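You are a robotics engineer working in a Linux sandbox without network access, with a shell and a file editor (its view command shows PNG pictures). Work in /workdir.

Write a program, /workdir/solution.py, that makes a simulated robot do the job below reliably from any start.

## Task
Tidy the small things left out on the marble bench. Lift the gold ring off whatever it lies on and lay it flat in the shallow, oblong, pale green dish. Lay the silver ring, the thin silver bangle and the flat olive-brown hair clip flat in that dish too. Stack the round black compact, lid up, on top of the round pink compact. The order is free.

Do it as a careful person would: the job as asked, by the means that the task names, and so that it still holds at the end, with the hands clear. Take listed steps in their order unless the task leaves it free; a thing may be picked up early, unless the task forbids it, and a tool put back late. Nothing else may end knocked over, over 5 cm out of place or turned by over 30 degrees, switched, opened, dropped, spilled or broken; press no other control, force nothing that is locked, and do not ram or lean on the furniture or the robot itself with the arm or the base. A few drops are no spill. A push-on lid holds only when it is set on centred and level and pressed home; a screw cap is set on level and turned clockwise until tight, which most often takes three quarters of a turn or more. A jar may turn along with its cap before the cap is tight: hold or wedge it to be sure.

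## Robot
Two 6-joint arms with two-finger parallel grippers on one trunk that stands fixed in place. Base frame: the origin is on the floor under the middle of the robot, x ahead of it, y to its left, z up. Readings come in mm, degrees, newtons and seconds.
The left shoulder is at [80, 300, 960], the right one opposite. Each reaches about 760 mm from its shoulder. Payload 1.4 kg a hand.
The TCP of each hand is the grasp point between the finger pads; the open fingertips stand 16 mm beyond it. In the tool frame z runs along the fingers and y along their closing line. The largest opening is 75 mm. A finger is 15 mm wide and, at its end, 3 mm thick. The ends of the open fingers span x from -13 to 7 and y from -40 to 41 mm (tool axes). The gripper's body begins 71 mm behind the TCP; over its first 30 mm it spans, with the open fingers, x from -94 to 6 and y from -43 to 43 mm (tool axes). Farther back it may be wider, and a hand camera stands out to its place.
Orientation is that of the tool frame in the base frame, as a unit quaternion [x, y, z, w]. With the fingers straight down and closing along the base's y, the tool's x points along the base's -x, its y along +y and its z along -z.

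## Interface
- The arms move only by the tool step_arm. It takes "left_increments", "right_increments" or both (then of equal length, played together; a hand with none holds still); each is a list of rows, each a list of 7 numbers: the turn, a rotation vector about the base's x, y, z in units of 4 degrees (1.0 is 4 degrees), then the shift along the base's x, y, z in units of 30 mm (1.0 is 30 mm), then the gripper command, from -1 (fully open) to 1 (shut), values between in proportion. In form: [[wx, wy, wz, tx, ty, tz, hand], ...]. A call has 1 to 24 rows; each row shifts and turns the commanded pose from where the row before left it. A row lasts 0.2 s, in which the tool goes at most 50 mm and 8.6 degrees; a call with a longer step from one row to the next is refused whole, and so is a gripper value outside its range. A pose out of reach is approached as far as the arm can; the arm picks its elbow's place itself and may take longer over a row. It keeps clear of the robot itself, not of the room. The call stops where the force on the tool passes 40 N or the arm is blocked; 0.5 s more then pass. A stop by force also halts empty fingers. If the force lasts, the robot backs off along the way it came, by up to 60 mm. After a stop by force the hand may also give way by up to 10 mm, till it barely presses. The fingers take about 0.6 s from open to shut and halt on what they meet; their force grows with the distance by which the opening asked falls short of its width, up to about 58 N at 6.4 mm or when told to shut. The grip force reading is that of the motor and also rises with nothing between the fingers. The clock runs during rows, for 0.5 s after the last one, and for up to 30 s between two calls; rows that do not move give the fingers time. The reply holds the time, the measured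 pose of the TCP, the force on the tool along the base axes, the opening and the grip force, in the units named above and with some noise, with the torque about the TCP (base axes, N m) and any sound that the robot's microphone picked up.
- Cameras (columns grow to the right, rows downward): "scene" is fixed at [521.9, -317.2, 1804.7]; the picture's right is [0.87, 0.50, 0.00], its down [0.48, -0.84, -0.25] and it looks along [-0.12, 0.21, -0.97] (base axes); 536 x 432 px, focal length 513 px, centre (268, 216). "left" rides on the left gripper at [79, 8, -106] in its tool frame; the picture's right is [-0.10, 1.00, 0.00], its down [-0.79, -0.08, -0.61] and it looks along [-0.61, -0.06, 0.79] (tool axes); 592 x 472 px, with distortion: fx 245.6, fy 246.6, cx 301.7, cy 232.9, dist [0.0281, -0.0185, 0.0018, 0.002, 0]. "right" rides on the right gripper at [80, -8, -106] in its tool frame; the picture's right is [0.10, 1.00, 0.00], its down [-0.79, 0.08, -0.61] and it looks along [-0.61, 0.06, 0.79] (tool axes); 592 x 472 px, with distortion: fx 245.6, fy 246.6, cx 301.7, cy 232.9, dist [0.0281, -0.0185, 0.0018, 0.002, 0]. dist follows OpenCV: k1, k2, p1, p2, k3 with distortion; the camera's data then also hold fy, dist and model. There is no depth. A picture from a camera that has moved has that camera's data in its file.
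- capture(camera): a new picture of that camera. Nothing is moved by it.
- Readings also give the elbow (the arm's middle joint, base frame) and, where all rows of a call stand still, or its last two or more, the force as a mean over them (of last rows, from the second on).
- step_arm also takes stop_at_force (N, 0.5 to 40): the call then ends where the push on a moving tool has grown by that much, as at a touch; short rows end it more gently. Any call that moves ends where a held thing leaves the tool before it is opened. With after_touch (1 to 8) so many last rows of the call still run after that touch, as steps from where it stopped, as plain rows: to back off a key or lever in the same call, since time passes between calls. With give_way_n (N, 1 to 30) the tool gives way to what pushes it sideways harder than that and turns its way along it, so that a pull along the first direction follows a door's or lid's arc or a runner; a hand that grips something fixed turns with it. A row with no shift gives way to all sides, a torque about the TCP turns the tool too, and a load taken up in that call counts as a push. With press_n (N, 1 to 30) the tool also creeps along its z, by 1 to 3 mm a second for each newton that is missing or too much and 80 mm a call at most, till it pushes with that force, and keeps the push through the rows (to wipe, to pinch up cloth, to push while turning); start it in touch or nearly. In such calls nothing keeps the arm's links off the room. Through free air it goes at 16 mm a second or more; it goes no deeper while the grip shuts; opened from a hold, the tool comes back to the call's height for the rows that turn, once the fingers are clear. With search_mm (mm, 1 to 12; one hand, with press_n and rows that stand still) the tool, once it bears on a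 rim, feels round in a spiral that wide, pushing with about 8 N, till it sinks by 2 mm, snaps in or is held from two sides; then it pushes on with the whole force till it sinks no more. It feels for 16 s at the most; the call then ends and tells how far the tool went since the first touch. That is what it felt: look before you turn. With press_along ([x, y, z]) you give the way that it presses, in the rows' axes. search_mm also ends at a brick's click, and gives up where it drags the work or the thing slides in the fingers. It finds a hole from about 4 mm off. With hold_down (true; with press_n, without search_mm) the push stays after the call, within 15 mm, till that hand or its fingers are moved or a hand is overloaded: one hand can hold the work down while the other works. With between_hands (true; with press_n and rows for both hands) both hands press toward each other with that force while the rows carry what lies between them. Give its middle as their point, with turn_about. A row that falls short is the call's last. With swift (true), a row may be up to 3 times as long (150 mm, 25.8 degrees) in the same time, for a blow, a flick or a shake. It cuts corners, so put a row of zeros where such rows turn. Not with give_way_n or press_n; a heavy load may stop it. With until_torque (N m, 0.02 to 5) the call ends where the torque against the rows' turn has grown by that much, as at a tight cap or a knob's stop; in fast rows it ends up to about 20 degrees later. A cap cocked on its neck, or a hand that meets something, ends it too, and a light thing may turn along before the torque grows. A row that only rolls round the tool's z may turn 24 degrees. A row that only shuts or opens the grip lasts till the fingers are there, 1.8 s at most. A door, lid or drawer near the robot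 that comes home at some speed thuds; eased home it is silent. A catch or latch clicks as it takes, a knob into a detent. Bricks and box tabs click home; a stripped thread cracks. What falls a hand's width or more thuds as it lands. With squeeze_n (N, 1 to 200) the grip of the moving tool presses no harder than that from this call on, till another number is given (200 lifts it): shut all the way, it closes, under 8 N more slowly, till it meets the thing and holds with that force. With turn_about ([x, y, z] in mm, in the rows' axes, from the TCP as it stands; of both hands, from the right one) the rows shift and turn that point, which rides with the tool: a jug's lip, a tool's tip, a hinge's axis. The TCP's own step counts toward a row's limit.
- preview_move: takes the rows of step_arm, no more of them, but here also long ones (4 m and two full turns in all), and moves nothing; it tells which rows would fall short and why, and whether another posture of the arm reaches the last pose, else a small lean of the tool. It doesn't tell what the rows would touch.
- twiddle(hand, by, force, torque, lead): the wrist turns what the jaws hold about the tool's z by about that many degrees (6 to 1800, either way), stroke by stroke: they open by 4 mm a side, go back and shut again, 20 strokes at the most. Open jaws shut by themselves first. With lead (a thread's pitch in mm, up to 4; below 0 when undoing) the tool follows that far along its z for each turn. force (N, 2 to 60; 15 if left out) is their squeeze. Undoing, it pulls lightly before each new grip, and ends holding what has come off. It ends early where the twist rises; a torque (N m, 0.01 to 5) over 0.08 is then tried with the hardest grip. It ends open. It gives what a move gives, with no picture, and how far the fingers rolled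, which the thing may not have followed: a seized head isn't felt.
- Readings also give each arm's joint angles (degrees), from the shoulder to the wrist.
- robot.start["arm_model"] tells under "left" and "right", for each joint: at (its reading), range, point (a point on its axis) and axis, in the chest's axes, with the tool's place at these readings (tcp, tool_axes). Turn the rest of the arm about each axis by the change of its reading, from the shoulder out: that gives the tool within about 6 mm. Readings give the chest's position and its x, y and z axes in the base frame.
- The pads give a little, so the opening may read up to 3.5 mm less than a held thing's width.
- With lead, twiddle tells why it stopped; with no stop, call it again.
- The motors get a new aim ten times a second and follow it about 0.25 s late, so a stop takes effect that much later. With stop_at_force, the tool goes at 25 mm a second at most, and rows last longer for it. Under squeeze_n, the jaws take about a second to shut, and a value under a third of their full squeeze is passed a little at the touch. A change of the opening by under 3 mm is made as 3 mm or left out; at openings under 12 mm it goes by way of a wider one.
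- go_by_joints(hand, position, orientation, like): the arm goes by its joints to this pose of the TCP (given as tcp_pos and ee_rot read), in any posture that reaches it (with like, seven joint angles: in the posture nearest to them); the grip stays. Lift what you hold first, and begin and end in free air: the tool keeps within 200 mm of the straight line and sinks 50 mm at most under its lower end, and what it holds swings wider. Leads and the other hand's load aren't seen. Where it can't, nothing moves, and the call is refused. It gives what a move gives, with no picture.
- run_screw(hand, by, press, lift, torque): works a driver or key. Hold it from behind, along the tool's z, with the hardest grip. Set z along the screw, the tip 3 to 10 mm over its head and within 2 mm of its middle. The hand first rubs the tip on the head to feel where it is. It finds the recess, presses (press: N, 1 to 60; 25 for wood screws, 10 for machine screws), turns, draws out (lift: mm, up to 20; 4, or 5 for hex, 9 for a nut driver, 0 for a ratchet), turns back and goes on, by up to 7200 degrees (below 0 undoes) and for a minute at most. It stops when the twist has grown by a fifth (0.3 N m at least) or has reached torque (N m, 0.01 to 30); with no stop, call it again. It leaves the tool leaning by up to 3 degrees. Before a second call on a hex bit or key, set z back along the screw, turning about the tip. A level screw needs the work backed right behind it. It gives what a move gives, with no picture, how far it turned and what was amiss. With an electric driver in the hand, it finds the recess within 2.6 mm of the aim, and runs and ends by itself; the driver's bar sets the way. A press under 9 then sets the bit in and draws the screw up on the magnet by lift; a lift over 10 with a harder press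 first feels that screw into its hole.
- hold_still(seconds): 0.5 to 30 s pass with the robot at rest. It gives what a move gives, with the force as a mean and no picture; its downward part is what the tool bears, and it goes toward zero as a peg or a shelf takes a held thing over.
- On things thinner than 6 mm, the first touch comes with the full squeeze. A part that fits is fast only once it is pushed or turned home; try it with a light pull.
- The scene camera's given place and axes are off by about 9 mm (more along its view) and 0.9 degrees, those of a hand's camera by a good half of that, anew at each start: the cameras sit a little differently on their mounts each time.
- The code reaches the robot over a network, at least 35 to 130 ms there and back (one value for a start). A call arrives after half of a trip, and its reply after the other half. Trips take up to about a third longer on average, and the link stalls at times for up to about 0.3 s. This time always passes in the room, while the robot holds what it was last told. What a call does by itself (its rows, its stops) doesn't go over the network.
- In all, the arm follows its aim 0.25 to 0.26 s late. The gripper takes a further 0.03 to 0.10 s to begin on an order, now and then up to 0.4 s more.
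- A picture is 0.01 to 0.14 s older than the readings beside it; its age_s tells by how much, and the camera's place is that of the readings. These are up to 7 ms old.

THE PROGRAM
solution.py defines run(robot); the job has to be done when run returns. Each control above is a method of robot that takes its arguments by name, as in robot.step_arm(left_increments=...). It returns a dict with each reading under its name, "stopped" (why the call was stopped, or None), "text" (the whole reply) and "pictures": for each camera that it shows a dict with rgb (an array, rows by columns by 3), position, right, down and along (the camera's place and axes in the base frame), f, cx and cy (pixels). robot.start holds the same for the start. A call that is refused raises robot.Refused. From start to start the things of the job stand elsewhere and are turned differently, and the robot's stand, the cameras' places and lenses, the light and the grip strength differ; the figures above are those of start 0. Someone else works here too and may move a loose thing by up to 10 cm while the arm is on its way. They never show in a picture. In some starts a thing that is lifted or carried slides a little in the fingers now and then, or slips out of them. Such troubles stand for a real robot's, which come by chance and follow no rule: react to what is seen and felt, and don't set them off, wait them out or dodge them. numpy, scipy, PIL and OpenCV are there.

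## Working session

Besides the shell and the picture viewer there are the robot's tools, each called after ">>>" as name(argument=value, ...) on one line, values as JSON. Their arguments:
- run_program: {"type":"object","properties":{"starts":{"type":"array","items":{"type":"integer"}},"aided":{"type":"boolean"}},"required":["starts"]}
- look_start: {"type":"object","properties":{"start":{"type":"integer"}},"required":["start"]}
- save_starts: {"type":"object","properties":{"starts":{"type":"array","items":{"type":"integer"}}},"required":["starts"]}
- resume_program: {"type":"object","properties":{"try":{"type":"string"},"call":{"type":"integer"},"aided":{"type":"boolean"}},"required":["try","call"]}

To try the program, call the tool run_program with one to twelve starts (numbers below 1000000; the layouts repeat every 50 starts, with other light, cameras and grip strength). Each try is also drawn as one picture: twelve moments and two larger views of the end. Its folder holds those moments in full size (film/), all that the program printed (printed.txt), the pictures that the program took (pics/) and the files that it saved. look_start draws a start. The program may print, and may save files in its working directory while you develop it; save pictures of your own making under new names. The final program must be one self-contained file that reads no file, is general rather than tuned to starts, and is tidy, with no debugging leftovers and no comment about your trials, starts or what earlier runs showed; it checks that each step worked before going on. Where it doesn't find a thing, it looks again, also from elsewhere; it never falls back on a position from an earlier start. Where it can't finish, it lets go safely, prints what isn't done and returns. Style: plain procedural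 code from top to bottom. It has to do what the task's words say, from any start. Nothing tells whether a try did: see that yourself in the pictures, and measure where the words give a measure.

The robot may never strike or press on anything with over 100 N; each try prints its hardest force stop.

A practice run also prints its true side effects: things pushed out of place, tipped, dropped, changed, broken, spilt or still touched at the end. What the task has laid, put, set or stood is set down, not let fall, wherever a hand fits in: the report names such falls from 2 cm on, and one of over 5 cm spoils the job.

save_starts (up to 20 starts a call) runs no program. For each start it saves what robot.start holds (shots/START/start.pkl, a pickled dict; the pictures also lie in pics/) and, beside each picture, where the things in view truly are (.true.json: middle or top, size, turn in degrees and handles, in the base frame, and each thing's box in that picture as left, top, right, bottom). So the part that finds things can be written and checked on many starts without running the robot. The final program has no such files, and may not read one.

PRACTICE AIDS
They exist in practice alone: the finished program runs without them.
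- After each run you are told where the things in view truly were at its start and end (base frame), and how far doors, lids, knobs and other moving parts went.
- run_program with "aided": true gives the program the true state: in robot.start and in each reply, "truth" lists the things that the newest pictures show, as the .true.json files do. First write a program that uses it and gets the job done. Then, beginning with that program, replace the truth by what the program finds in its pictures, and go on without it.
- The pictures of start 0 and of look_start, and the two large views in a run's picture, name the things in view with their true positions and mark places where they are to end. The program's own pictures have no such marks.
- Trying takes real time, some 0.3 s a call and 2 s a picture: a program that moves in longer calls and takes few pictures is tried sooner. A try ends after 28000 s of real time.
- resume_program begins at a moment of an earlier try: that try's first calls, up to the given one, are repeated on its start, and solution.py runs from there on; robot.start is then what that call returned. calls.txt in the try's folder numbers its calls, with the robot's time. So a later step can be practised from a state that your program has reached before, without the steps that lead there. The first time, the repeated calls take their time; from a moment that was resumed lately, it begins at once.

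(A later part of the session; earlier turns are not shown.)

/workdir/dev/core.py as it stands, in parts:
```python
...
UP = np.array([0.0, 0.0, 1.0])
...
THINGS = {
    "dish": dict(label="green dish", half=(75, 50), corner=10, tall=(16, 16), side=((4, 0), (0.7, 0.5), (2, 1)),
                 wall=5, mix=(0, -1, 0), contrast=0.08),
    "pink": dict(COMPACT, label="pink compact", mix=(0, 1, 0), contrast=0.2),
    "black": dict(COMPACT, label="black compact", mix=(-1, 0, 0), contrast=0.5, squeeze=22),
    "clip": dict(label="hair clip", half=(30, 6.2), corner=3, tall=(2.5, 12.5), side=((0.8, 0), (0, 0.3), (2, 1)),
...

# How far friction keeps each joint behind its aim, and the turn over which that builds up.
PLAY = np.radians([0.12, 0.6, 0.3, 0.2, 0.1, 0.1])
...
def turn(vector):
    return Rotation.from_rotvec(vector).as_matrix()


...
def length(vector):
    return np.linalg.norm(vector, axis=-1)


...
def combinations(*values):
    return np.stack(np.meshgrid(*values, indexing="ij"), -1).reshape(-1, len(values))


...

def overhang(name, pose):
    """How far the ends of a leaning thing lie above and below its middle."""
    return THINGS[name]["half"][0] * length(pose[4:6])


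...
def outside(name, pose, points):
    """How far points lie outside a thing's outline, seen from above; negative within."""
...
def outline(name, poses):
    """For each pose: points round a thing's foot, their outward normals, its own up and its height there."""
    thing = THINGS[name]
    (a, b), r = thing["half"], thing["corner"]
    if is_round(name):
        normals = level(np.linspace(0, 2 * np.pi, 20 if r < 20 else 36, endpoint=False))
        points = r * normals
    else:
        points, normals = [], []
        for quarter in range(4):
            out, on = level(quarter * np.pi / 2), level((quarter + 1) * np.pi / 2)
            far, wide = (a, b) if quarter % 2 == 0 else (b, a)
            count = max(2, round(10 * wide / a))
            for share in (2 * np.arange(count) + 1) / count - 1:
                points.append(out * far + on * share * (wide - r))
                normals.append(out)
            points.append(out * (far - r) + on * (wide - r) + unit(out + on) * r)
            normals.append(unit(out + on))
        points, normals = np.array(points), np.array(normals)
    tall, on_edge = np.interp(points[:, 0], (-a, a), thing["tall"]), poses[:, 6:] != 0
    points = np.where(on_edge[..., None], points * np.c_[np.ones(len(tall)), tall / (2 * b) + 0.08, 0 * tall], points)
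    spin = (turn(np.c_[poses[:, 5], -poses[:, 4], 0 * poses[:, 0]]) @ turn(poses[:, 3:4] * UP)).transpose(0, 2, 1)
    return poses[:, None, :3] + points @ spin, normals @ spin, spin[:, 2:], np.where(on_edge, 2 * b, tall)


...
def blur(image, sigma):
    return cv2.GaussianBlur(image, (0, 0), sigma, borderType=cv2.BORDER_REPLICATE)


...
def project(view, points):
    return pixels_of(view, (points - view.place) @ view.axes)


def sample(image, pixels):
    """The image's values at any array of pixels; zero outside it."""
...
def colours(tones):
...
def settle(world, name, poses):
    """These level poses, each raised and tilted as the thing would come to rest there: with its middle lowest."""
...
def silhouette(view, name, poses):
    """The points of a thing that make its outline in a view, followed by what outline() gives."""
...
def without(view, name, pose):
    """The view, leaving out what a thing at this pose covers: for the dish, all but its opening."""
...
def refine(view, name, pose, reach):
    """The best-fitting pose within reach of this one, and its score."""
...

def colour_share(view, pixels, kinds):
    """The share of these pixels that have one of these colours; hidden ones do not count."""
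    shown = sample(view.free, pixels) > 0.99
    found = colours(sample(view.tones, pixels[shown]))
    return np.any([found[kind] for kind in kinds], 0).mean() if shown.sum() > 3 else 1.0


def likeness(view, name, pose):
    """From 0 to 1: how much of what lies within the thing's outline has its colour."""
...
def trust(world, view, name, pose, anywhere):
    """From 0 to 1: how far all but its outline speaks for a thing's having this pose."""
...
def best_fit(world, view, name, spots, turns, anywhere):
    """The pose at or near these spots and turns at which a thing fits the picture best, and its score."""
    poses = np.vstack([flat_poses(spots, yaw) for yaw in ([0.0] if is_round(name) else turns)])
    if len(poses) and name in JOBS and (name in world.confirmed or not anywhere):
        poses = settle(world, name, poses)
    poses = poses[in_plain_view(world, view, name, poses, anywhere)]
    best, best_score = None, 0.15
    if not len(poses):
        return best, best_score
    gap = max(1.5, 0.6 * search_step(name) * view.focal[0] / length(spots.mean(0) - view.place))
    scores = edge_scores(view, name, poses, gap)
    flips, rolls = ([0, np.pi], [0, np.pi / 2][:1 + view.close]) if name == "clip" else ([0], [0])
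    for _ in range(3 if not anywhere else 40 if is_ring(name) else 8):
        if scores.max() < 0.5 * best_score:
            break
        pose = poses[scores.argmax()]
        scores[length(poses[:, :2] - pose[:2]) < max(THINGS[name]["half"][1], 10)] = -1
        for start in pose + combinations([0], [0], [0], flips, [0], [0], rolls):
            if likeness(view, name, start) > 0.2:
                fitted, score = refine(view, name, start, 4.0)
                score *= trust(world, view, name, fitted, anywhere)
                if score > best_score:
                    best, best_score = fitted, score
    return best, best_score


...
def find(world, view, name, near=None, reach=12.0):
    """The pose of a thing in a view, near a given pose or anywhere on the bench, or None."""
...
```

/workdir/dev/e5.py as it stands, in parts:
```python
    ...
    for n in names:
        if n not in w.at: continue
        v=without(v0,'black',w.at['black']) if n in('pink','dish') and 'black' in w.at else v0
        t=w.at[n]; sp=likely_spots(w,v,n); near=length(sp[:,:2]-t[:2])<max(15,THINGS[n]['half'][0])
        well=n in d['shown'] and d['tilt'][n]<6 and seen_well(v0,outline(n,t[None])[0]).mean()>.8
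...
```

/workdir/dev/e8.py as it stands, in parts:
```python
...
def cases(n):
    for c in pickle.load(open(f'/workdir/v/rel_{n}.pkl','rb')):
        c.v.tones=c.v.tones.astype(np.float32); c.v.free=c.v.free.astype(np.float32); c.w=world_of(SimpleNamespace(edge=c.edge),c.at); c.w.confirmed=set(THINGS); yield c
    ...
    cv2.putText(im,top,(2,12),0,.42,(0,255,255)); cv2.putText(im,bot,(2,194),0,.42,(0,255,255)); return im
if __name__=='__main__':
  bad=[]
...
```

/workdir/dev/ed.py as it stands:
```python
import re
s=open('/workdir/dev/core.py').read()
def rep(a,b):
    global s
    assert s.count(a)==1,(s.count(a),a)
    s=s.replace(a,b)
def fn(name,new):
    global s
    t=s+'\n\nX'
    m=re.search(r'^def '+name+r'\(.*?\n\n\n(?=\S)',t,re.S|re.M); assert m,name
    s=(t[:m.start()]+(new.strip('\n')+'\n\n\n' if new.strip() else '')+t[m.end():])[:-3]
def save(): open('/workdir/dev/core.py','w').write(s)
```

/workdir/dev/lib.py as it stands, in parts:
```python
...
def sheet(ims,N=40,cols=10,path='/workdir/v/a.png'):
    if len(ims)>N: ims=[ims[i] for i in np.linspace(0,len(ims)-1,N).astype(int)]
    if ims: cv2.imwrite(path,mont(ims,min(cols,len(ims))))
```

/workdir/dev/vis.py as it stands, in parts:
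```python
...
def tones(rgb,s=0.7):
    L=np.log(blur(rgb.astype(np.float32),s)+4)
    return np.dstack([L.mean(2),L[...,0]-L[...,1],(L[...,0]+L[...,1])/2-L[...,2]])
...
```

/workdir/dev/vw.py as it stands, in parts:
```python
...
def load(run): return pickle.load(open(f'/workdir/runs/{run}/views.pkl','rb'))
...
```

View /workdir/v/a.png

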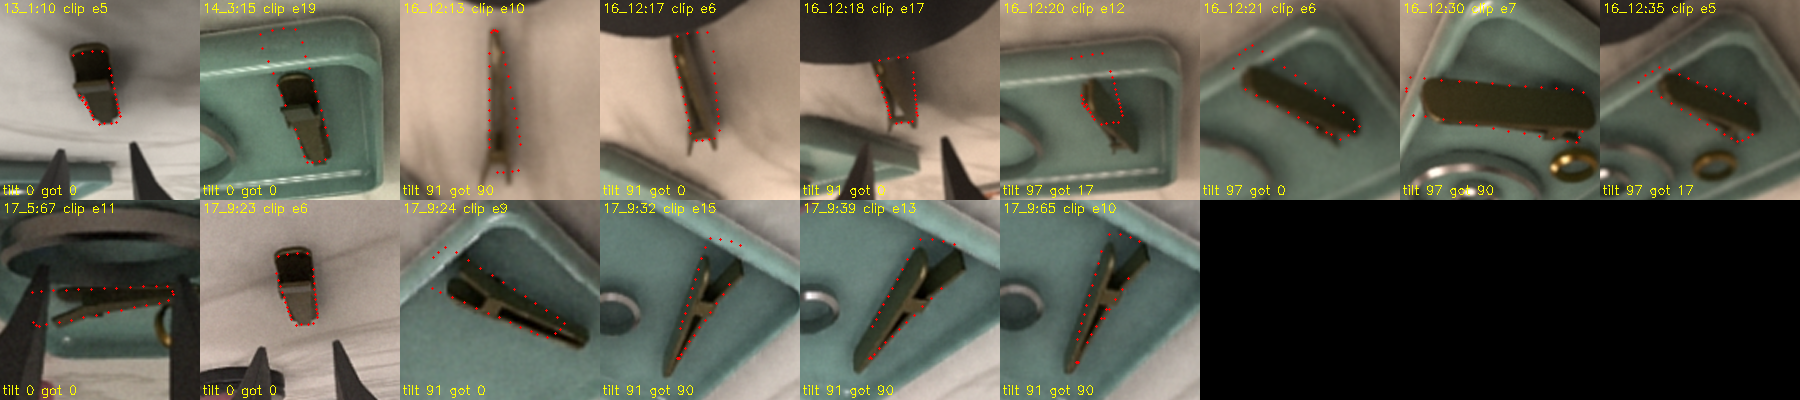

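```bash
cd /workdir; cat > dev/c4.py <<'E'
from e8 import *
PARTS=(((-29.5,0,3,1.9),(-26.5,0,6,1.9),(26.5,0,6,1.9),(29.5,0,3,1.9)),((-26.6,.6,4.2,2.6),(14.3,5.8,4.2,2.6))*2,((14.3,5.8,4.5,2.6),(28.8,11.2,4.5,2.6))*2,((9.7,.5,6,8),(18.9,.5,6,8))*2)
C=np.array([[(u,s*h,w+t) for u,w,h,tt in p for s in(-1,1) for t in(0,tt)] for p in PARTS],float)
def drawn(view,pose):
    pts=(C-[0,0,4])@turn([pose[6],0,0]).T; pts=pts-UP*pts[...,2].min()
    R=turn([pose[5],-pose[4],0])@turn(UP*pose[3]); px=project(view,pose[:3]+pts@R.T)
    o=np.floor(px.min((0,1))).astype(int)-2; sh=np.minimum(px.max((0,1))-o+3,400).astype(int)
    m=np.zeros(sh[::-1]*3,np.uint8)
    for p in ((px-o+.5)*3-.5): cv2.fillConvexPoly(m,cv2.convexHull((p*16).astype(np.int32)),255,8,4)
    return cv2.resize(m,sh,interpolation=cv2.INTER_AREA).astype(np.float32)/255,o
def weights(view,pose,A,B,sig=.8,c=.08):
    scale=view.focal[0]/length(view.place-pose[:3]); F=view.tones@np.float32(THINGS['clip']['mix'])
    k=int(13*scale); top=F-cv2.morphologyEx(blur(F,1.5),cv2.MORPH_OPEN,np.ones((2*k+1,2*k+1),np.uint8))
    own=colours(view.tones)['clip']; x,y=project(view,pose[:3]).astype(int); r=int(35*scale); win=np.s_[max(y-r,0):y+r,max(x-r,0):x+r]
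    hi=np.percentile(top[win][view.free[win]>0],96)
    f=np.clip(top/hi*4-2,-1,1)
    gy,gx=np.gradient(blur(F,sig)); n=np.sqrt(gx*gx+gy*gy+c*c)
    div=np.gradient(gx/n,axis=1)+np.gradient(gy/n,axis=0)
    return np.pad(((A*f/scale-B*div)*view.free/scale/500).astype(np.float32),200),scale
def step(view,W,scale,pose,reach):
    m,o=drawn(view,pose); r=int(reach*scale)+1; x,y=o+200-r
    if min(x,y)<0 or y+m.shape[0]+2*r>W.shape[0] or x+m.shape[1]+2*r>W.shape[1]: return pose,-1
    fit=cv2.matchTemplate(W[y:y+m.shape[0]+2*r,x:x+m.shape[1]+2*r],m,cv2.TM_CCORR); _,s,_,loc=cv2.minMaxLoc(fit)
    J=(project(view,pose[:3]+4*UP+np.eye(3)[:2])-project(view,pose[:3]+4*UP)).T
    return pose+np.r_[np.linalg.solve(J,np.array(loc)-r),0,0,0,0,0],fit[r,r] if reach==0 else s
def fitclip(w,view,near,A=1,B=3,**k):
    W,scale=weights(view,near,A,B,**k); out=[]
    for flip in(0,np.pi):
      for roll in(0,np.pi/2,-np.pi/2):
        p=np.r_[near[:3],near[3]+flip,near[4:6],roll]
        for reach,turns in((10,np.arange(-3,4)*.1),(4,np.arange(-2,3)*.04),(2,np.arange(-1,2)*.02)):
            p,s=max((step(view,W,scale,p+[0,0,0,t,0,0,0],reach) for t in turns),key=lambda r:r[1])
        out.append((s,p))
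    return sorted(out,key=lambda r:-r[0]),W
def masked(c):
    v=c.v; p=c.at['clip']
    if outside('dish',c.at['dish'],p)<-8: v=without(v,'dish',c.at['dish'])
    return v
if __name__=='__main__':
  cs=list(cases('clip'))
  for c in cs: c.m=masked(c)
  for A,B,k in eval(sys.argv[1]):
    rng=np.random.default_rng(0); R=[]; bad=[]
    for c in cs:
        p=c.at['clip'].copy(); tilt=c.d['tilt']['clip']
        if tilt==97: continue
        if tilt>6: p[2]=850 if p[2]<853 else 854
        o,W=fitclip(c.w,c.m,p+[*rng.uniform(-4,4,2),0,rng.uniform(-.2,.2),0,0,0],A,B,**k); s,r=o[0]
        fl=max(s for s,q in o if q[6]==0); sd=sorted([s for s,q in o if q[6]!=0])[::-1]
        e=length(r[:2]-p[:2]); R.append((e,(fl-sd[0])/s,tilt>6,s,(sd[0]-sd[1])/s,r[6],np.cos(r[3]-p[3])))
        if e>3.5 or (tilt>6) or r[6]!=0:
            hh=max(20,int(1.4*30*246/length(c.v.place-r[:3]))); m,oo=drawn(c.v,r); M=np.zeros((872,992),np.float32); M[oo[1]+200:oo[1]+200+m.shape[0],oo[0]+200:oo[0]+200+m.shape[1]]=m
            x,y=project(c.v,r[:3]+3*UP).astype(int)+200; win=np.s_[y-hh:y+hh,x-hh:x+hh]; a=cv2.resize(np.pad(c.d['rgb'][:,:,::-1],((200,200),(200,200),(0,0)))[win],(200,200),interpolation=cv2.INTER_CUBIC)
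            kk,_=cv2.findContours((cv2.resize(M[win],(200,200))>.5).astype(np.uint8),cv2.RETR_LIST,cv2.CHAIN_APPROX_NONE); cv2.drawContours(a,kk,-1,(0,0,255),1)
            cv2.putText(a,'%s t%d e%.0f r%.0f'%(c.tag,tilt,e,np.degrees(r[6])),(2,12),0,.42,(0,255,255)); bad.append(a)
    R=np.array(R); f,t=R[R[:,2]==0],R[R[:,2]==1]; P=lambda x,q:np.round(np.percentile(x,q),2)
    print(A,B,k,'flat err',P(f[:,0],[50,90,100]),'margin',P(f[:,1],[0,5,50]),'s',P(f[:,3],[0,50]),'flips',(f[:,6]<0).sum(),'| side err',P(t[:,0],[50,100]),'margin',np.round(t[:,1],2),'lr',np.round(t[:,4]*np.sign(t[:,5]),2))
  sheet(bad,27,9)
E
time python3 dev/c4.py '[(1,0,{}),(0,3,{}),(1,6,{}),(1,3,dict(c=.2)),(1,3,{})]'
```

```text
Traceback (most recent call last):
  File "/workdir/dev/c4.py", line 41, in <module>
    for c in cs: c.m=masked(c)
                     ~~~~~~^^^
  File "/workdir/dev/c4.py", line 37, in masked
    if outside('dish',c.at['dish'],p)<-8: v=without(v,'dish',c.at['dish'])
                      ~~~~^^^^^^^^
KeyError: 'dish'

real	0m1.323s
user	0m0.839s
sys	0m0.500s
```

View /workdir/v/a.png

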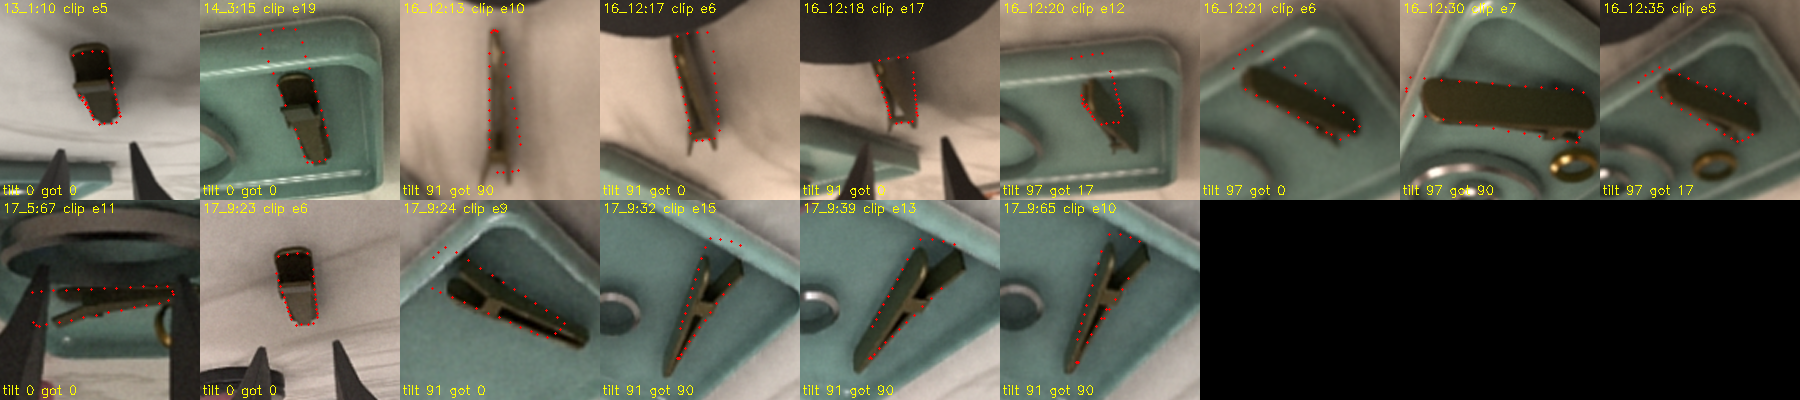

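```bash
cd /workdir; sed -i "s/    if outside('dish',c.at/    if 'dish' in c.at and outside('dish',c.at/" dev/c4.py; time python3 dev/c4.py '[(1,0,{}),(0,3,{}),(1,6,{}),(1,3,dict(c=.2)),(1,3,{})]'
```

```text
1 0 {} flat err [ 0.79  3.03 26.85] margin [-1.81 -0.06  0.33] s [-0.04  0.98] flips 1 | side err [ 1.44 19.35] margin [-0.36 -0.44  0.01  0.19  0.37  0.4  -0.12 -0.34 -0.21 -0.33 -0.51] lr [0.07 0.1  0.   0.   0.   0.   0.06 0.12 0.13 0.11 0.09]
0 3 {} flat err [0.68 2.01 3.3 ] margin [0.06 0.1  0.39] s [0.38 0.71] flips 0 | side err [1.42 5.86] margin [-0.35 -0.32 -0.06 -0.17  0.41  0.07 -0.17 -0.36 -0.34 -0.37 -0.39] lr [0.09 0.08 0.02 0.33 0.   0.   0.04 0.12 0.17 0.11 0.1 ]
1 6 {} flat err [0.68 1.6  2.41] margin [0.06 0.1  0.37] s [0.84 2.32] flips 0 | side err [ 1.09 19.54] margin [-0.36 -0.42 -0.05  0.05  0.39  0.25 -0.16 -0.38 -0.28 -0.35 -0.5 ] lr [0.1  0.1  0.18 0.   0.   0.   0.04 0.13 0.15 0.11 0.1 ]
1 3 {'c': 0.2} flat err [ 0.68  1.82 23.67] margin [-0.23  0.08  0.38] s [0.37 1.47] flips 1 | side err [ 1.08 17.54] margin [-0.37 -0.44 -0.04  0.18  0.38  0.29 -0.15 -0.38 -0.24 -0.35 -0.52] lr [0.11 0.11 0.18 0.   0.   0.   0.05 0.16 0.15 0.13 0.12]
1 3 {} flat err [ 0.7   1.67 19.84] margin [-0.21  0.08  0.37] s [0.45 1.63] flips 0 | side err [ 1.08 17.54] margin [-0.36 -0.41 -0.03  0.14  0.38  0.28 -0.15 -0.37 -0.25 -0.35 -0.5 ] lr [0.1  0.1  0.18 0.   0.   0.   0.04 0.13 0.15 0.11 0.11]
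real	0m42.295s
user	0m41.486s
sys	0m0.570s
```

```bash
cd /workdir; python3 dev/c4.py '[(.2,3,{})]'
```

```text
0.2 3 {} flat err [0.69 1.72 3.3 ] margin [0.06 0.11 0.38] s [0.42 0.89] flips 0 | side err [0.79 2.07] margin [-0.37 -0.39 -0.07 -0.02  0.4   0.25 -0.16 -0.37 -0.32 -0.36 -0.45] lr [0.09 0.09 0.13 0.24 0.   0.   0.04 0.13 0.16 0.11 0.1 ]
```

View /workdir/v/a.png

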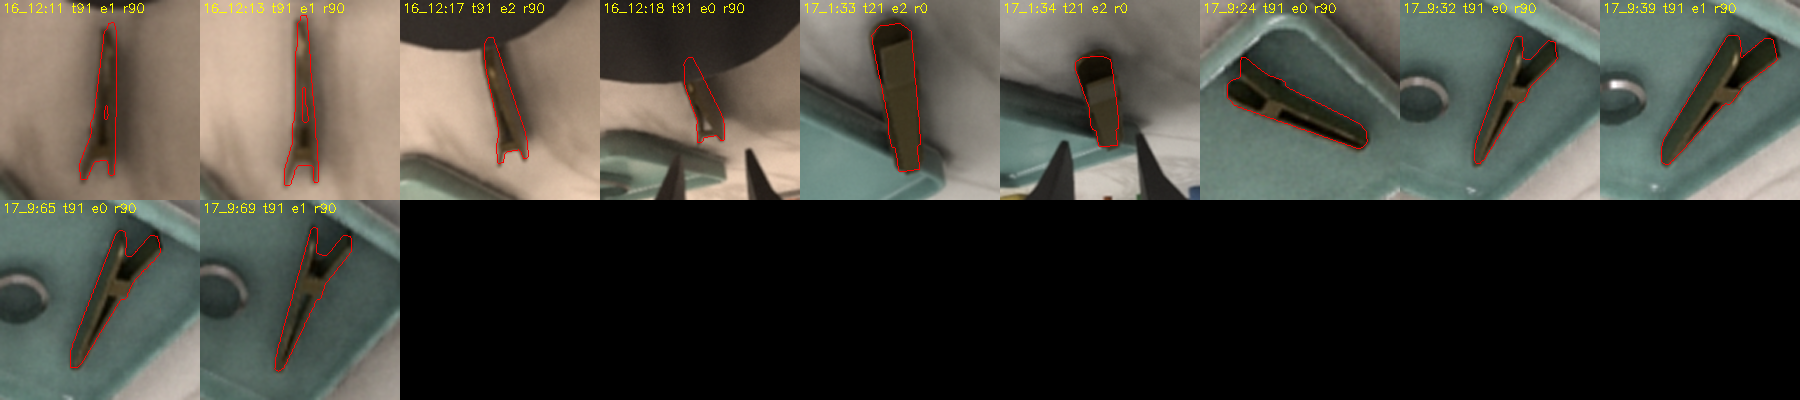

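```bash
cd /workdir/dev; cat > p.py <<'E'
from ed import *
rep('''# How far friction keeps''','''# The clip's base, jaw, lever and hinge, each by four sections: place along it, height, half width, thickness.
CLIP_PARTS = (((-29.5, 0, 3, 1.9), (-26.5, 0, 6, 1.9), (26.5, 0, 6, 1.9), (29.5, 0, 3, 1.9)),
              ((-26.6, 0.6, 4.2, 2.6), (14.3, 5.8, 4.2, 2.6)) * 2,
              ((14.3, 5.8, 4.5, 2.6), (28.8, 11.2, 4.5, 2.6)) * 2,
              ((9.7, 0.5, 6, 8), (18.9, 0.5, 6, 8)) * 2)
CLIP_CORNERS = np.array([[(along, side * half, low + up - 4) for along, low, half, thick in part
                          for side in (-1, 1) for up in (0, thick)] for part in CLIP_PARTS])

# How far friction keeps''')
rep('''def overhang(''','''def axes_of(poses):
    """A thing's own axes at each pose, leaving its roll aside."""
    return turn(np.cross(poses[..., 4:] * [1, 1, 0], UP)) @ turn(poses[..., 3:4] * UP)


def overhang(''')
rep('''    spin = (turn(np.c_[poses[:, 5], -poses[:, 4], 0 * poses[:, 0]]) @ turn(poses[:, 3:4] * UP)).transpose(0, 2, 1)
''','''    spin = axes_of(poses).transpose(0, 2, 1)
''')
rep('''def colour_share(''','''def slide_clip(view, gains, pose, reach):
    """Draw the clip at a pose, and slide it by up to reach pixels to where it covers the most gain."""
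    corners = CLIP_CORNERS @ turn([pose[6], 0, 0]).T
    pixels = project(view, pose[:3] + (corners - UP * corners[..., 2].min()) @ axes_of(pose).T)
    origin = np.floor(pixels.min((0, 1))) - 1
    size = np.minimum(pixels.max((0, 1)) - origin + 2, 300).astype(int)
    drawing = np.zeros(3 * size[::-1], np.uint8)
    for part in (pixels - origin) * 3 + 1:
        cv2.fillConvexPoly(drawing, cv2.convexHull((part * 16).astype(np.int32)), 255, shift=4)
    window = cv2.warpAffine(gains, np.c_[np.eye(2), reach - origin], size + 2 * reach)
    covered = cv2.matchTemplate(window, cv2.resize(drawing, size, interpolation=cv2.INTER_AREA) / np.float32(255),
                                cv2.TM_CCORR)
    _, gain, _, place = cv2.minMaxLoc(covered)
    per_mm = project(view, pose[:3] + np.eye(3)[:2]) - project(view, pose[:3])
    return pose + np.r_[(np.array(place) - reach) @ np.linalg.pinv(per_mm), np.zeros(5)], gain


def match_clip(world, view, start):
    """The pose near this one, flat or on an edge, at which the clip's parts fit a hand picture best, and its score."""
    scale = view.focal[0] / length(view.place - start[:3])
    image = view.tones @ np.float32(THINGS["clip"]["mix"])
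    slopes = np.array(np.gradient(blur(image, 0.8)))
    down, right = slopes / np.sqrt((slopes ** 2).sum(0) + 0.08 ** 2)
    raised = np.tanh((image - blur(image, 12 * scale)) / 0.15 - 1)
    gains = (0.07 * raised / scale - np.gradient(down, axis=0) - np.gradient(right, axis=1)) * view.free / (140 * scale)
    fits = []
    for flip, roll in combinations([0, np.pi], [0, np.pi / 2, -np.pi / 2]):
        pose = np.r_[start[:3], start[3] + flip, start[4:6], roll]
        for reach, turns in ((12, np.arange(-3, 4) * 0.1), (4, np.arange(-2, 3) * 0.04), (2, np.arange(-1, 2) * 0.02)):
            tries = pose + combinations([0], [0], [0], turns, [0], [0], [0])
            if reach < 12:
                tries = settle(world, "clip", tries * [1, 1, 1, 1, 0, 0, 1])
            pose, score = max((slide_clip(view, np.float32(gains), pose, int(reach * scale) + 1) for pose in tries),
                              key=lambda fit: fit[1])
        fits.append((pose, score))
    return max(fits, key=lambda fit: fit[1])


def colour_share(''')
rep('''    flips, rolls = ([0, np.pi], [0, np.pi / 2][:1 + view.close]) if name == "clip" else ([0], [0])
''','')
rep('''        for start in pose + combinations([0], [0], [0], flips, [0], [0], rolls):
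            if likeness(view, name, start) > 0.2:
                fitted, score = refine(view, name, start, 4.0)
                score *= trust(world, view, name, fitted, anywhere)
                if score > best_score:
                    best, best_score = fitted, score
''','''        if name == "clip" and view.close:
            fits = [match_clip(world, view, pose)]
        else:
            flips = [] if likeness(view, name, pose) < 0.2 else [0, np.pi] if name == "clip" else [0]
            fits = [refine(view, name, pose + [0, 0, 0, flip, 0, 0, 0], 4.0) for flip in flips]
        for fitted, score in fits:
            score *= trust(world, view, name, fitted, anywhere)
            if score > best_score:
                best, best_score = fitted, score
''')
save()
E
python3 p.py; cd ..; time python3 dev/e8.py clip 1
```

```text
clip flat 90 miss 0 off 0 wrong attitude 0.0 err [0.7 1.8]
clip tilted 15 miss 1 off 2 wrong attitude 1.0 err [1.4 4.6]
15
real	0m31.999s
user	0m31.034s
sys	0m0.712s
```

View /workdir/v/a.png

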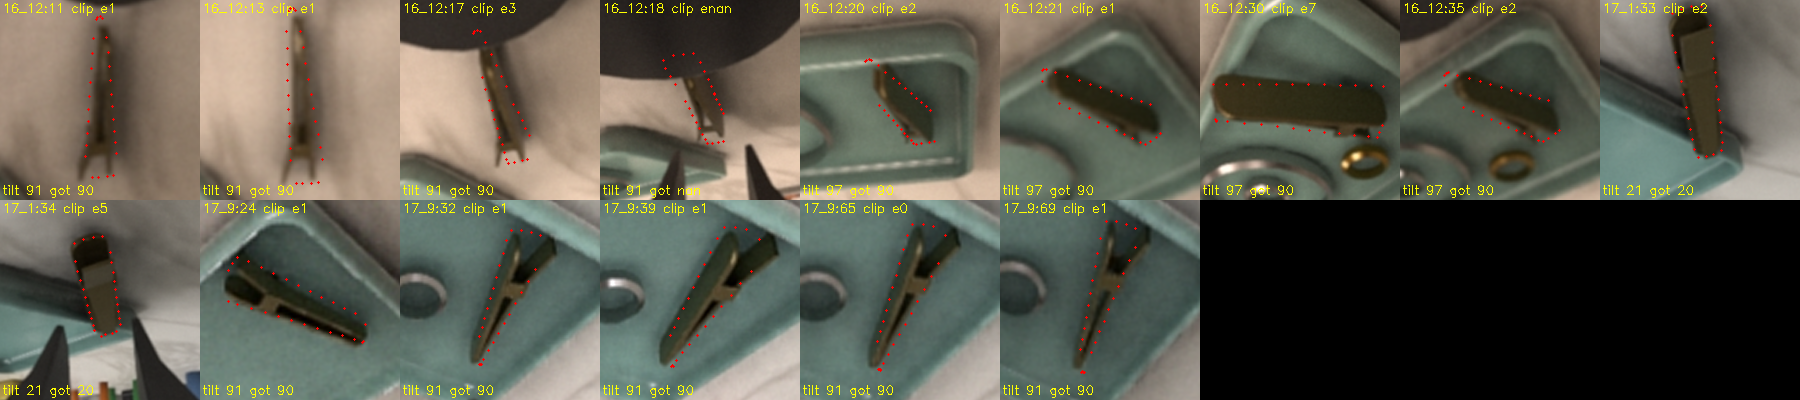

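```bash
cd /workdir; (time python3 dev/e5.py clip 5 v/b.png '01*') 2>&1 | grep -v '^$\|user\|sys' & python3 dev/e8.py bangle,black,silver,gold; wait
```

```text
bangle flat 98 miss 0 off 3 wrong attitude 0.0 err [1.1 2.3]
bangle tilted 43 miss 6 off 3 wrong attitude 6.0 err [2.3 3.6]
black flat 90 miss 0 off 0 wrong attitude 0.0 err [0.6 1.4]
black tilted 26 miss 0 off 2 wrong attitude 0.0 err [1.7 2.9]
silver flat 78 miss 0 off 1 wrong attitude 0.0 err [0.7 1.5]
silver tilted 38 miss 4 off 8 wrong attitude 35.0 err [ 0.9 11.1]
gold flat 75 miss 0 off 0 wrong attitude 0.0 err [0.6 1.2]
gold tilted 10 miss 0 off 2 wrong attitude 8.0 err [1.3 7.7]
61
clip 79 46 true 0/10/25/50 [0.46 0.73 0.97 1.2 ] false 50/90/max [0.6  1.12 1.44] err [ 1.   2.6 15.1]
52
real	1m3.404s
```

View /workdir/v/a.png

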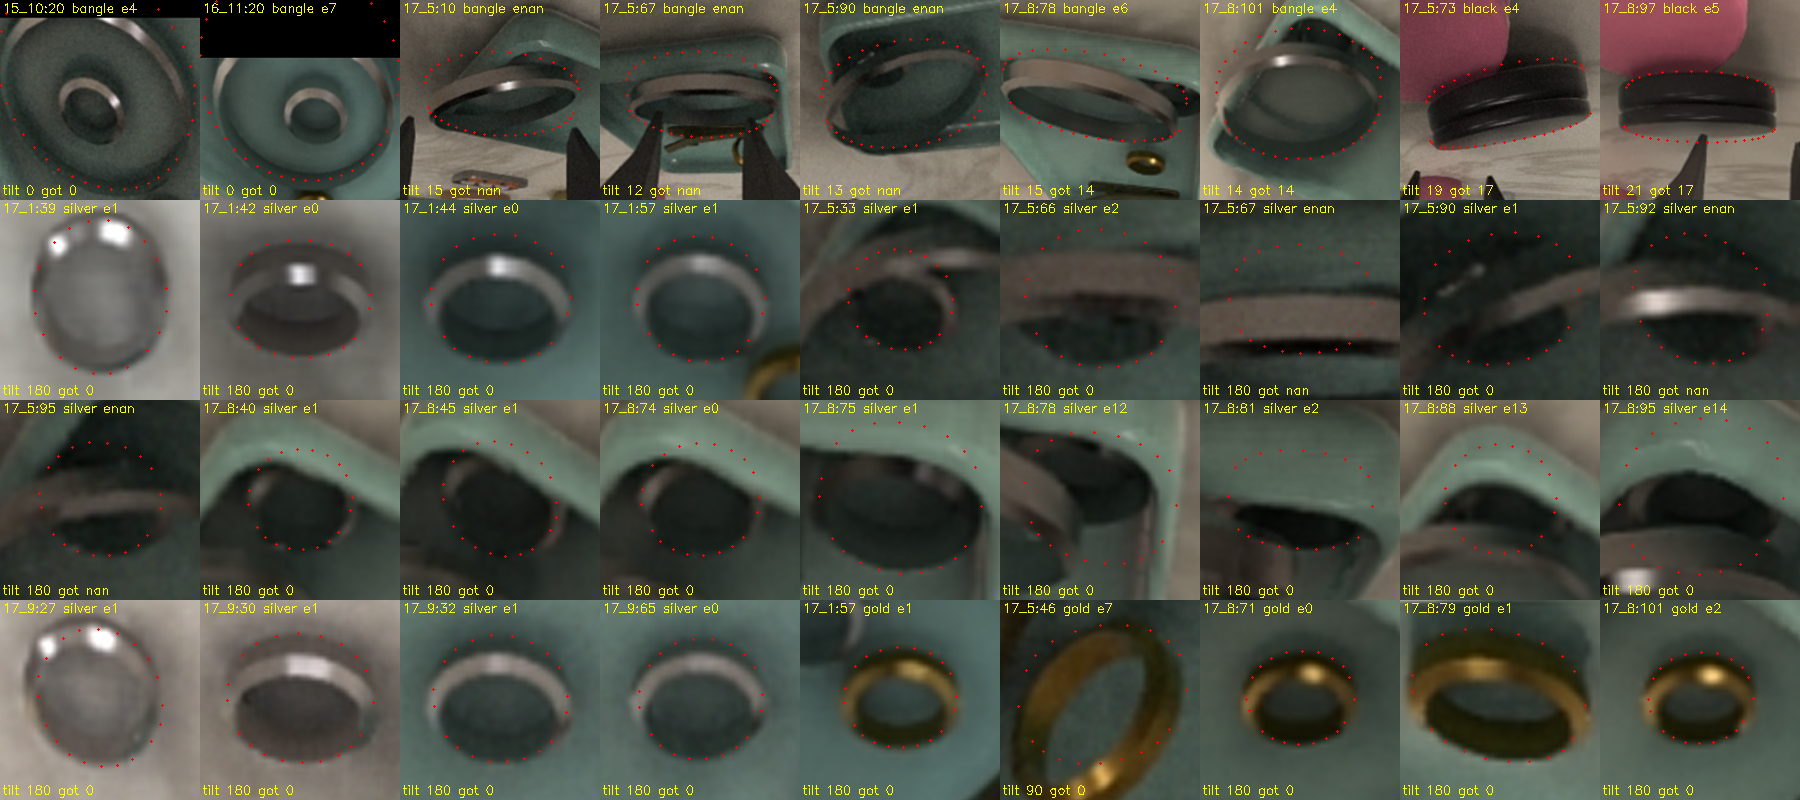

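View /workdir/v/b.png

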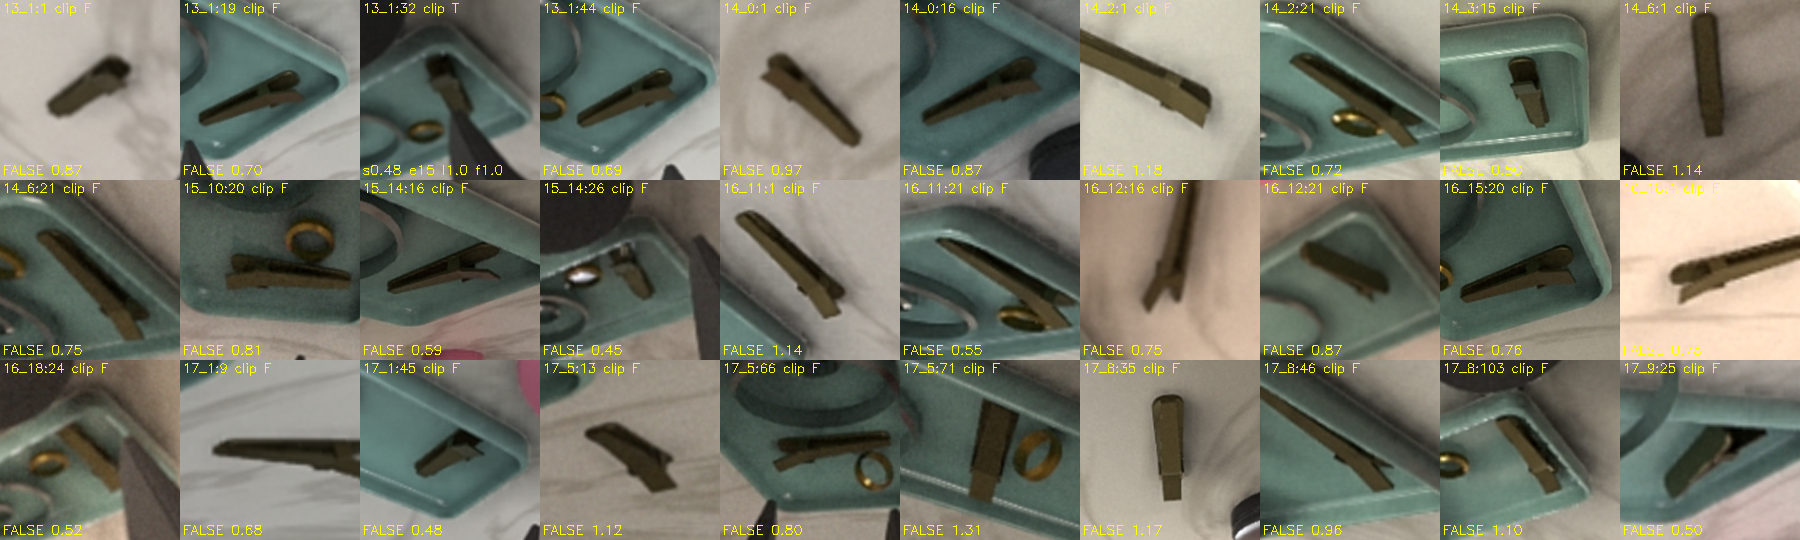

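```bash
cd /workdir; sed -i "s/<max(15,THINGS\[n\]\['half'\]\[0\])/<(75 if n=='clip' else max(15,THINGS[n]['half'][0]))/" dev/e5.py; sed -i "s/        if n not in w.at: continue/        if n not in w.at: continue\n        w.at={k:q for k,q in d['true'].items() if d['tilt'].get(k,0)%180<6 or k==n}/" dev/e5.py; (python3 dev/e5.py clip,black,bangle 7 v/b.png '01*' & python3 dev/e5.py gold,silver 7 v/a.png '01*'; wait)
```

```text
gold 56 26 true 0/10/25/50 [0.88 0.95 0.99 0.99] false 50/90/max [0.5  0.78 0.95] err [0.8 1.2 1.8]
silver 56 20 true 0/10/25/50 [0.53 0.63 0.69 0.76] false 50/90/max [0.46 0.65 0.82] err [ 0.7  3.4 18.7]
60
clip 56 30 true 0/10/25/50 [0.67 0.83 0.98 1.22] false 50/90/max [0.15 0.15 0.57] err [0.9 2.9 7.4]
black 47 16 true 0/10/25/50 [0.76 0.85 0.88 0.92] false 50/90/max [0.15 0.15 0.23] err [0.7 1.2 2.3]
bangle 38 26 true 0/10/25/50 [0.28 0.52 0.68 0.72] false 50/90/max [0.23 0.29 0.36] err [0.8 1.7 2.1]
4
```

View /workdir/v/a.png

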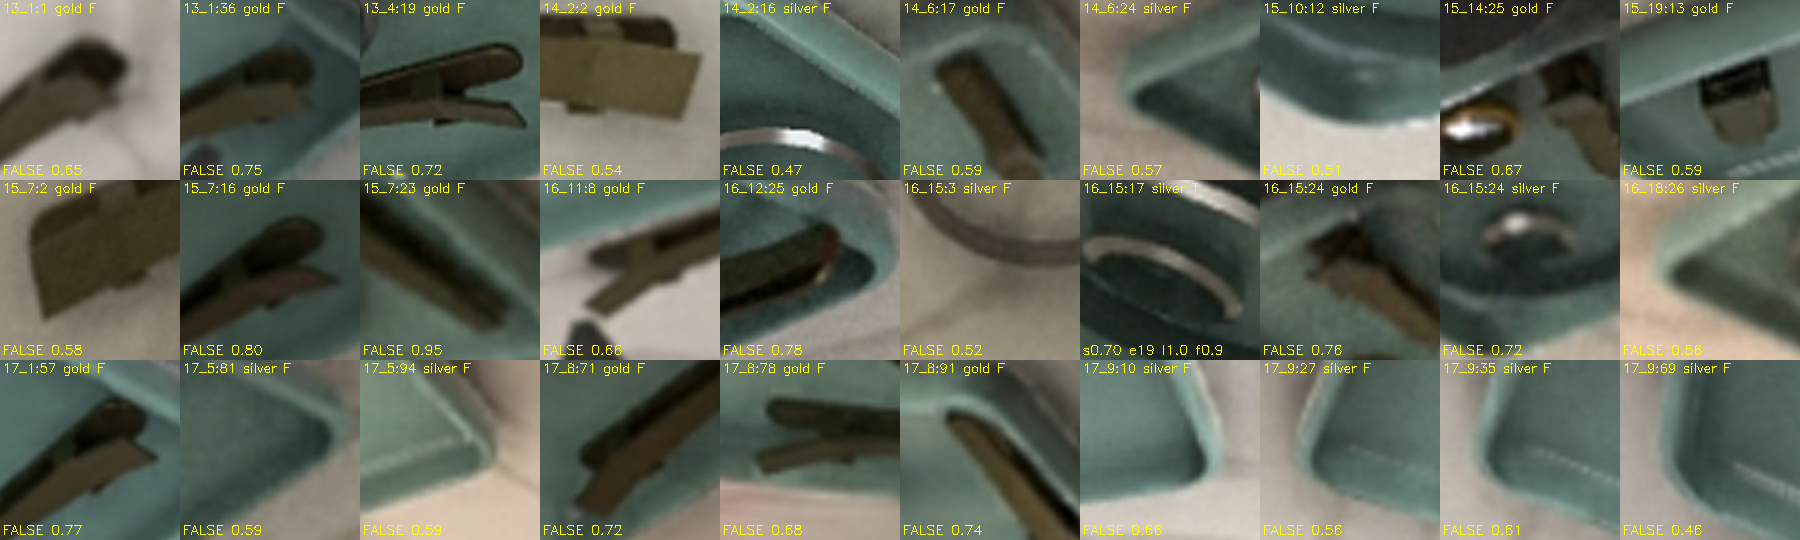

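```bash
cd /workdir; cat > dev/g1.py <<'E'
from e8 import *
def band(v,n,p):
    rim=project(v,silhouette(v,n,p[None])[0][0]); px=np.vstack([rim.mean(0)+(rim-rim.mean(0))*k for k in(.8,.65,.5,.35,.2)])
    return sample(v.tones,px)[sample(v.free,px)>.99]
P=lambda x:np.round(np.percentile(x,[0,2,10,50,90,98,100]),2)
for n in('gold','clip','silver'):
    R=[]
    for c in cases(n):
        if c.d['tilt'][n]%180>6: continue
        r=find(c.w,c.v,n,c.at[n],4)
        if r is None: continue
        t=band(c.v,n,r); R.append([np.percentile(t[:,1],88),np.percentile(t[:,2],88),np.percentile(t[:,1]+t[:,2],88),r[2]])
    R=np.array(R)
    for z in(850,854,868):
        r=R[R[:,3]==z]
        if len(r): print(n,z,len(r),'red',P(r[:,0]),'yel',P(r[:,1]),'sum',P(r[:,2]))
E
python3 dev/g1.py
```

```text
gold 850 3 red [0.13 0.13 0.15 0.26 0.28 0.29 0.29] yel [0.26 0.29 0.4  0.92 1.02 1.04 1.04] sum [0.39 0.42 0.55 1.18 1.3  1.32 1.33]
gold 854 29 red [0.12 0.13 0.13 0.16 0.19 0.2  0.21] yel [0.65 0.66 0.69 0.88 1.07 1.13 1.16] sum [0.7  0.73 0.8  0.99 1.13 1.2  1.2 ]
gold 868 49 red [0.55 0.57 0.6  0.92 1.02 1.12 1.12] yel [0.58 0.59 0.66 1.09 1.27 1.31 1.31] sum [0.92 1.03 1.07 1.94 2.19 2.28 2.34]
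clip 850 46 red [0.07 0.07 0.08 0.1  0.15 0.22 0.3 ] yel [0.26 0.34 0.39 0.45 0.52 0.61 0.84] sum [0.34 0.42 0.47 0.55 0.67 0.77 1.14]
clip 854 43 red [0.01 0.01 0.05 0.09 0.12 0.18 0.25] yel [0.33 0.34 0.38 0.53 0.63 0.74 0.76] sum [0.36 0.37 0.42 0.59 0.7  0.88 0.91]
silver 850 54 red [0.01 0.01 0.02 0.05 0.06 0.08 0.08] yel [-0.    0.    0.02  0.06  0.09  0.1   0.13] sum [-0.    0.01  0.03  0.11  0.14  0.17  0.2 ]
silver 854 53 red [-0.23 -0.22 -0.16 -0.02  0.    0.01  0.05] yel [-0.08 -0.07 -0.04 -0.01  0.    0.01  0.03] sum [-0.32 -0.29 -0.19 -0.04 -0.01  0.01  0.07]
```

```bash
cd /workdir; cat > dev/s1.py <<'E'
from lib import *
for run in sys.argv[1:]:
    D=load(run); C=D['calls']
    for i,(n,k,r,T) in enumerate(C):
        if r.get('stopped') and n=='step_arm':
            h='left' if 'left_increments' in k else 'right'
            j=max(j for j in range(i) if 'squeeze_n' in C[j][1]) if any('squeeze_n' in C[j][1] for j in range(i)) else i
            print(run,i+1,r['stopped'][:90],'| since grip %.1fs'%(r['t']-C[j][2]['t']),'moved',np.round(np.array(r[h+'_tcp_pos'])-C[j][2][h+'_tcp_pos']),[(C[m][2].get(h+'_gripper_width'),C[m][2].get(h+'_gripper_force')) for m in range(i-1,i+3)])
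E
python3 dev/s1.py $(cd runs; ls -d 01[3-6]*)
```

```text
014_start0 156 stopped in row 7 (left hand): the held thing left the tool; the commanded pose is now the  | since grip 2.6s moved [-1.  0. 27.] [(68.4, 17.3), (46.8, 0.0), (10.6, 0.0), (0.0, 0.0)]
014_start0 176 stopped in row 7 (left hand): the held thing left the tool; the commanded pose is now the  | since grip 6.6s moved [-58. -38.  34.] [(68.4, 17.5), (61.4, 0.1), (0.0, 2.4), (0.0, 2.4)]
014_start3 33 stopped in row 5 (right hand): the held thing left the tool; the commanded pose is now the | since grip 4.7s moved [34. 28. 35.] [(64.8, 10.1), (36.0, 0.0), (12.1, 0.0), (0.0, 0.1)]
016_start12 62 stopped in row 7 (left hand): the held thing left the tool; the commanded pose is now the  | since grip 7.0s moved [  78. -170.   41.] [(12.3, 19.6), (0.0, 37.6), (0.0, 38.0), (0.0, 37.9)]
```

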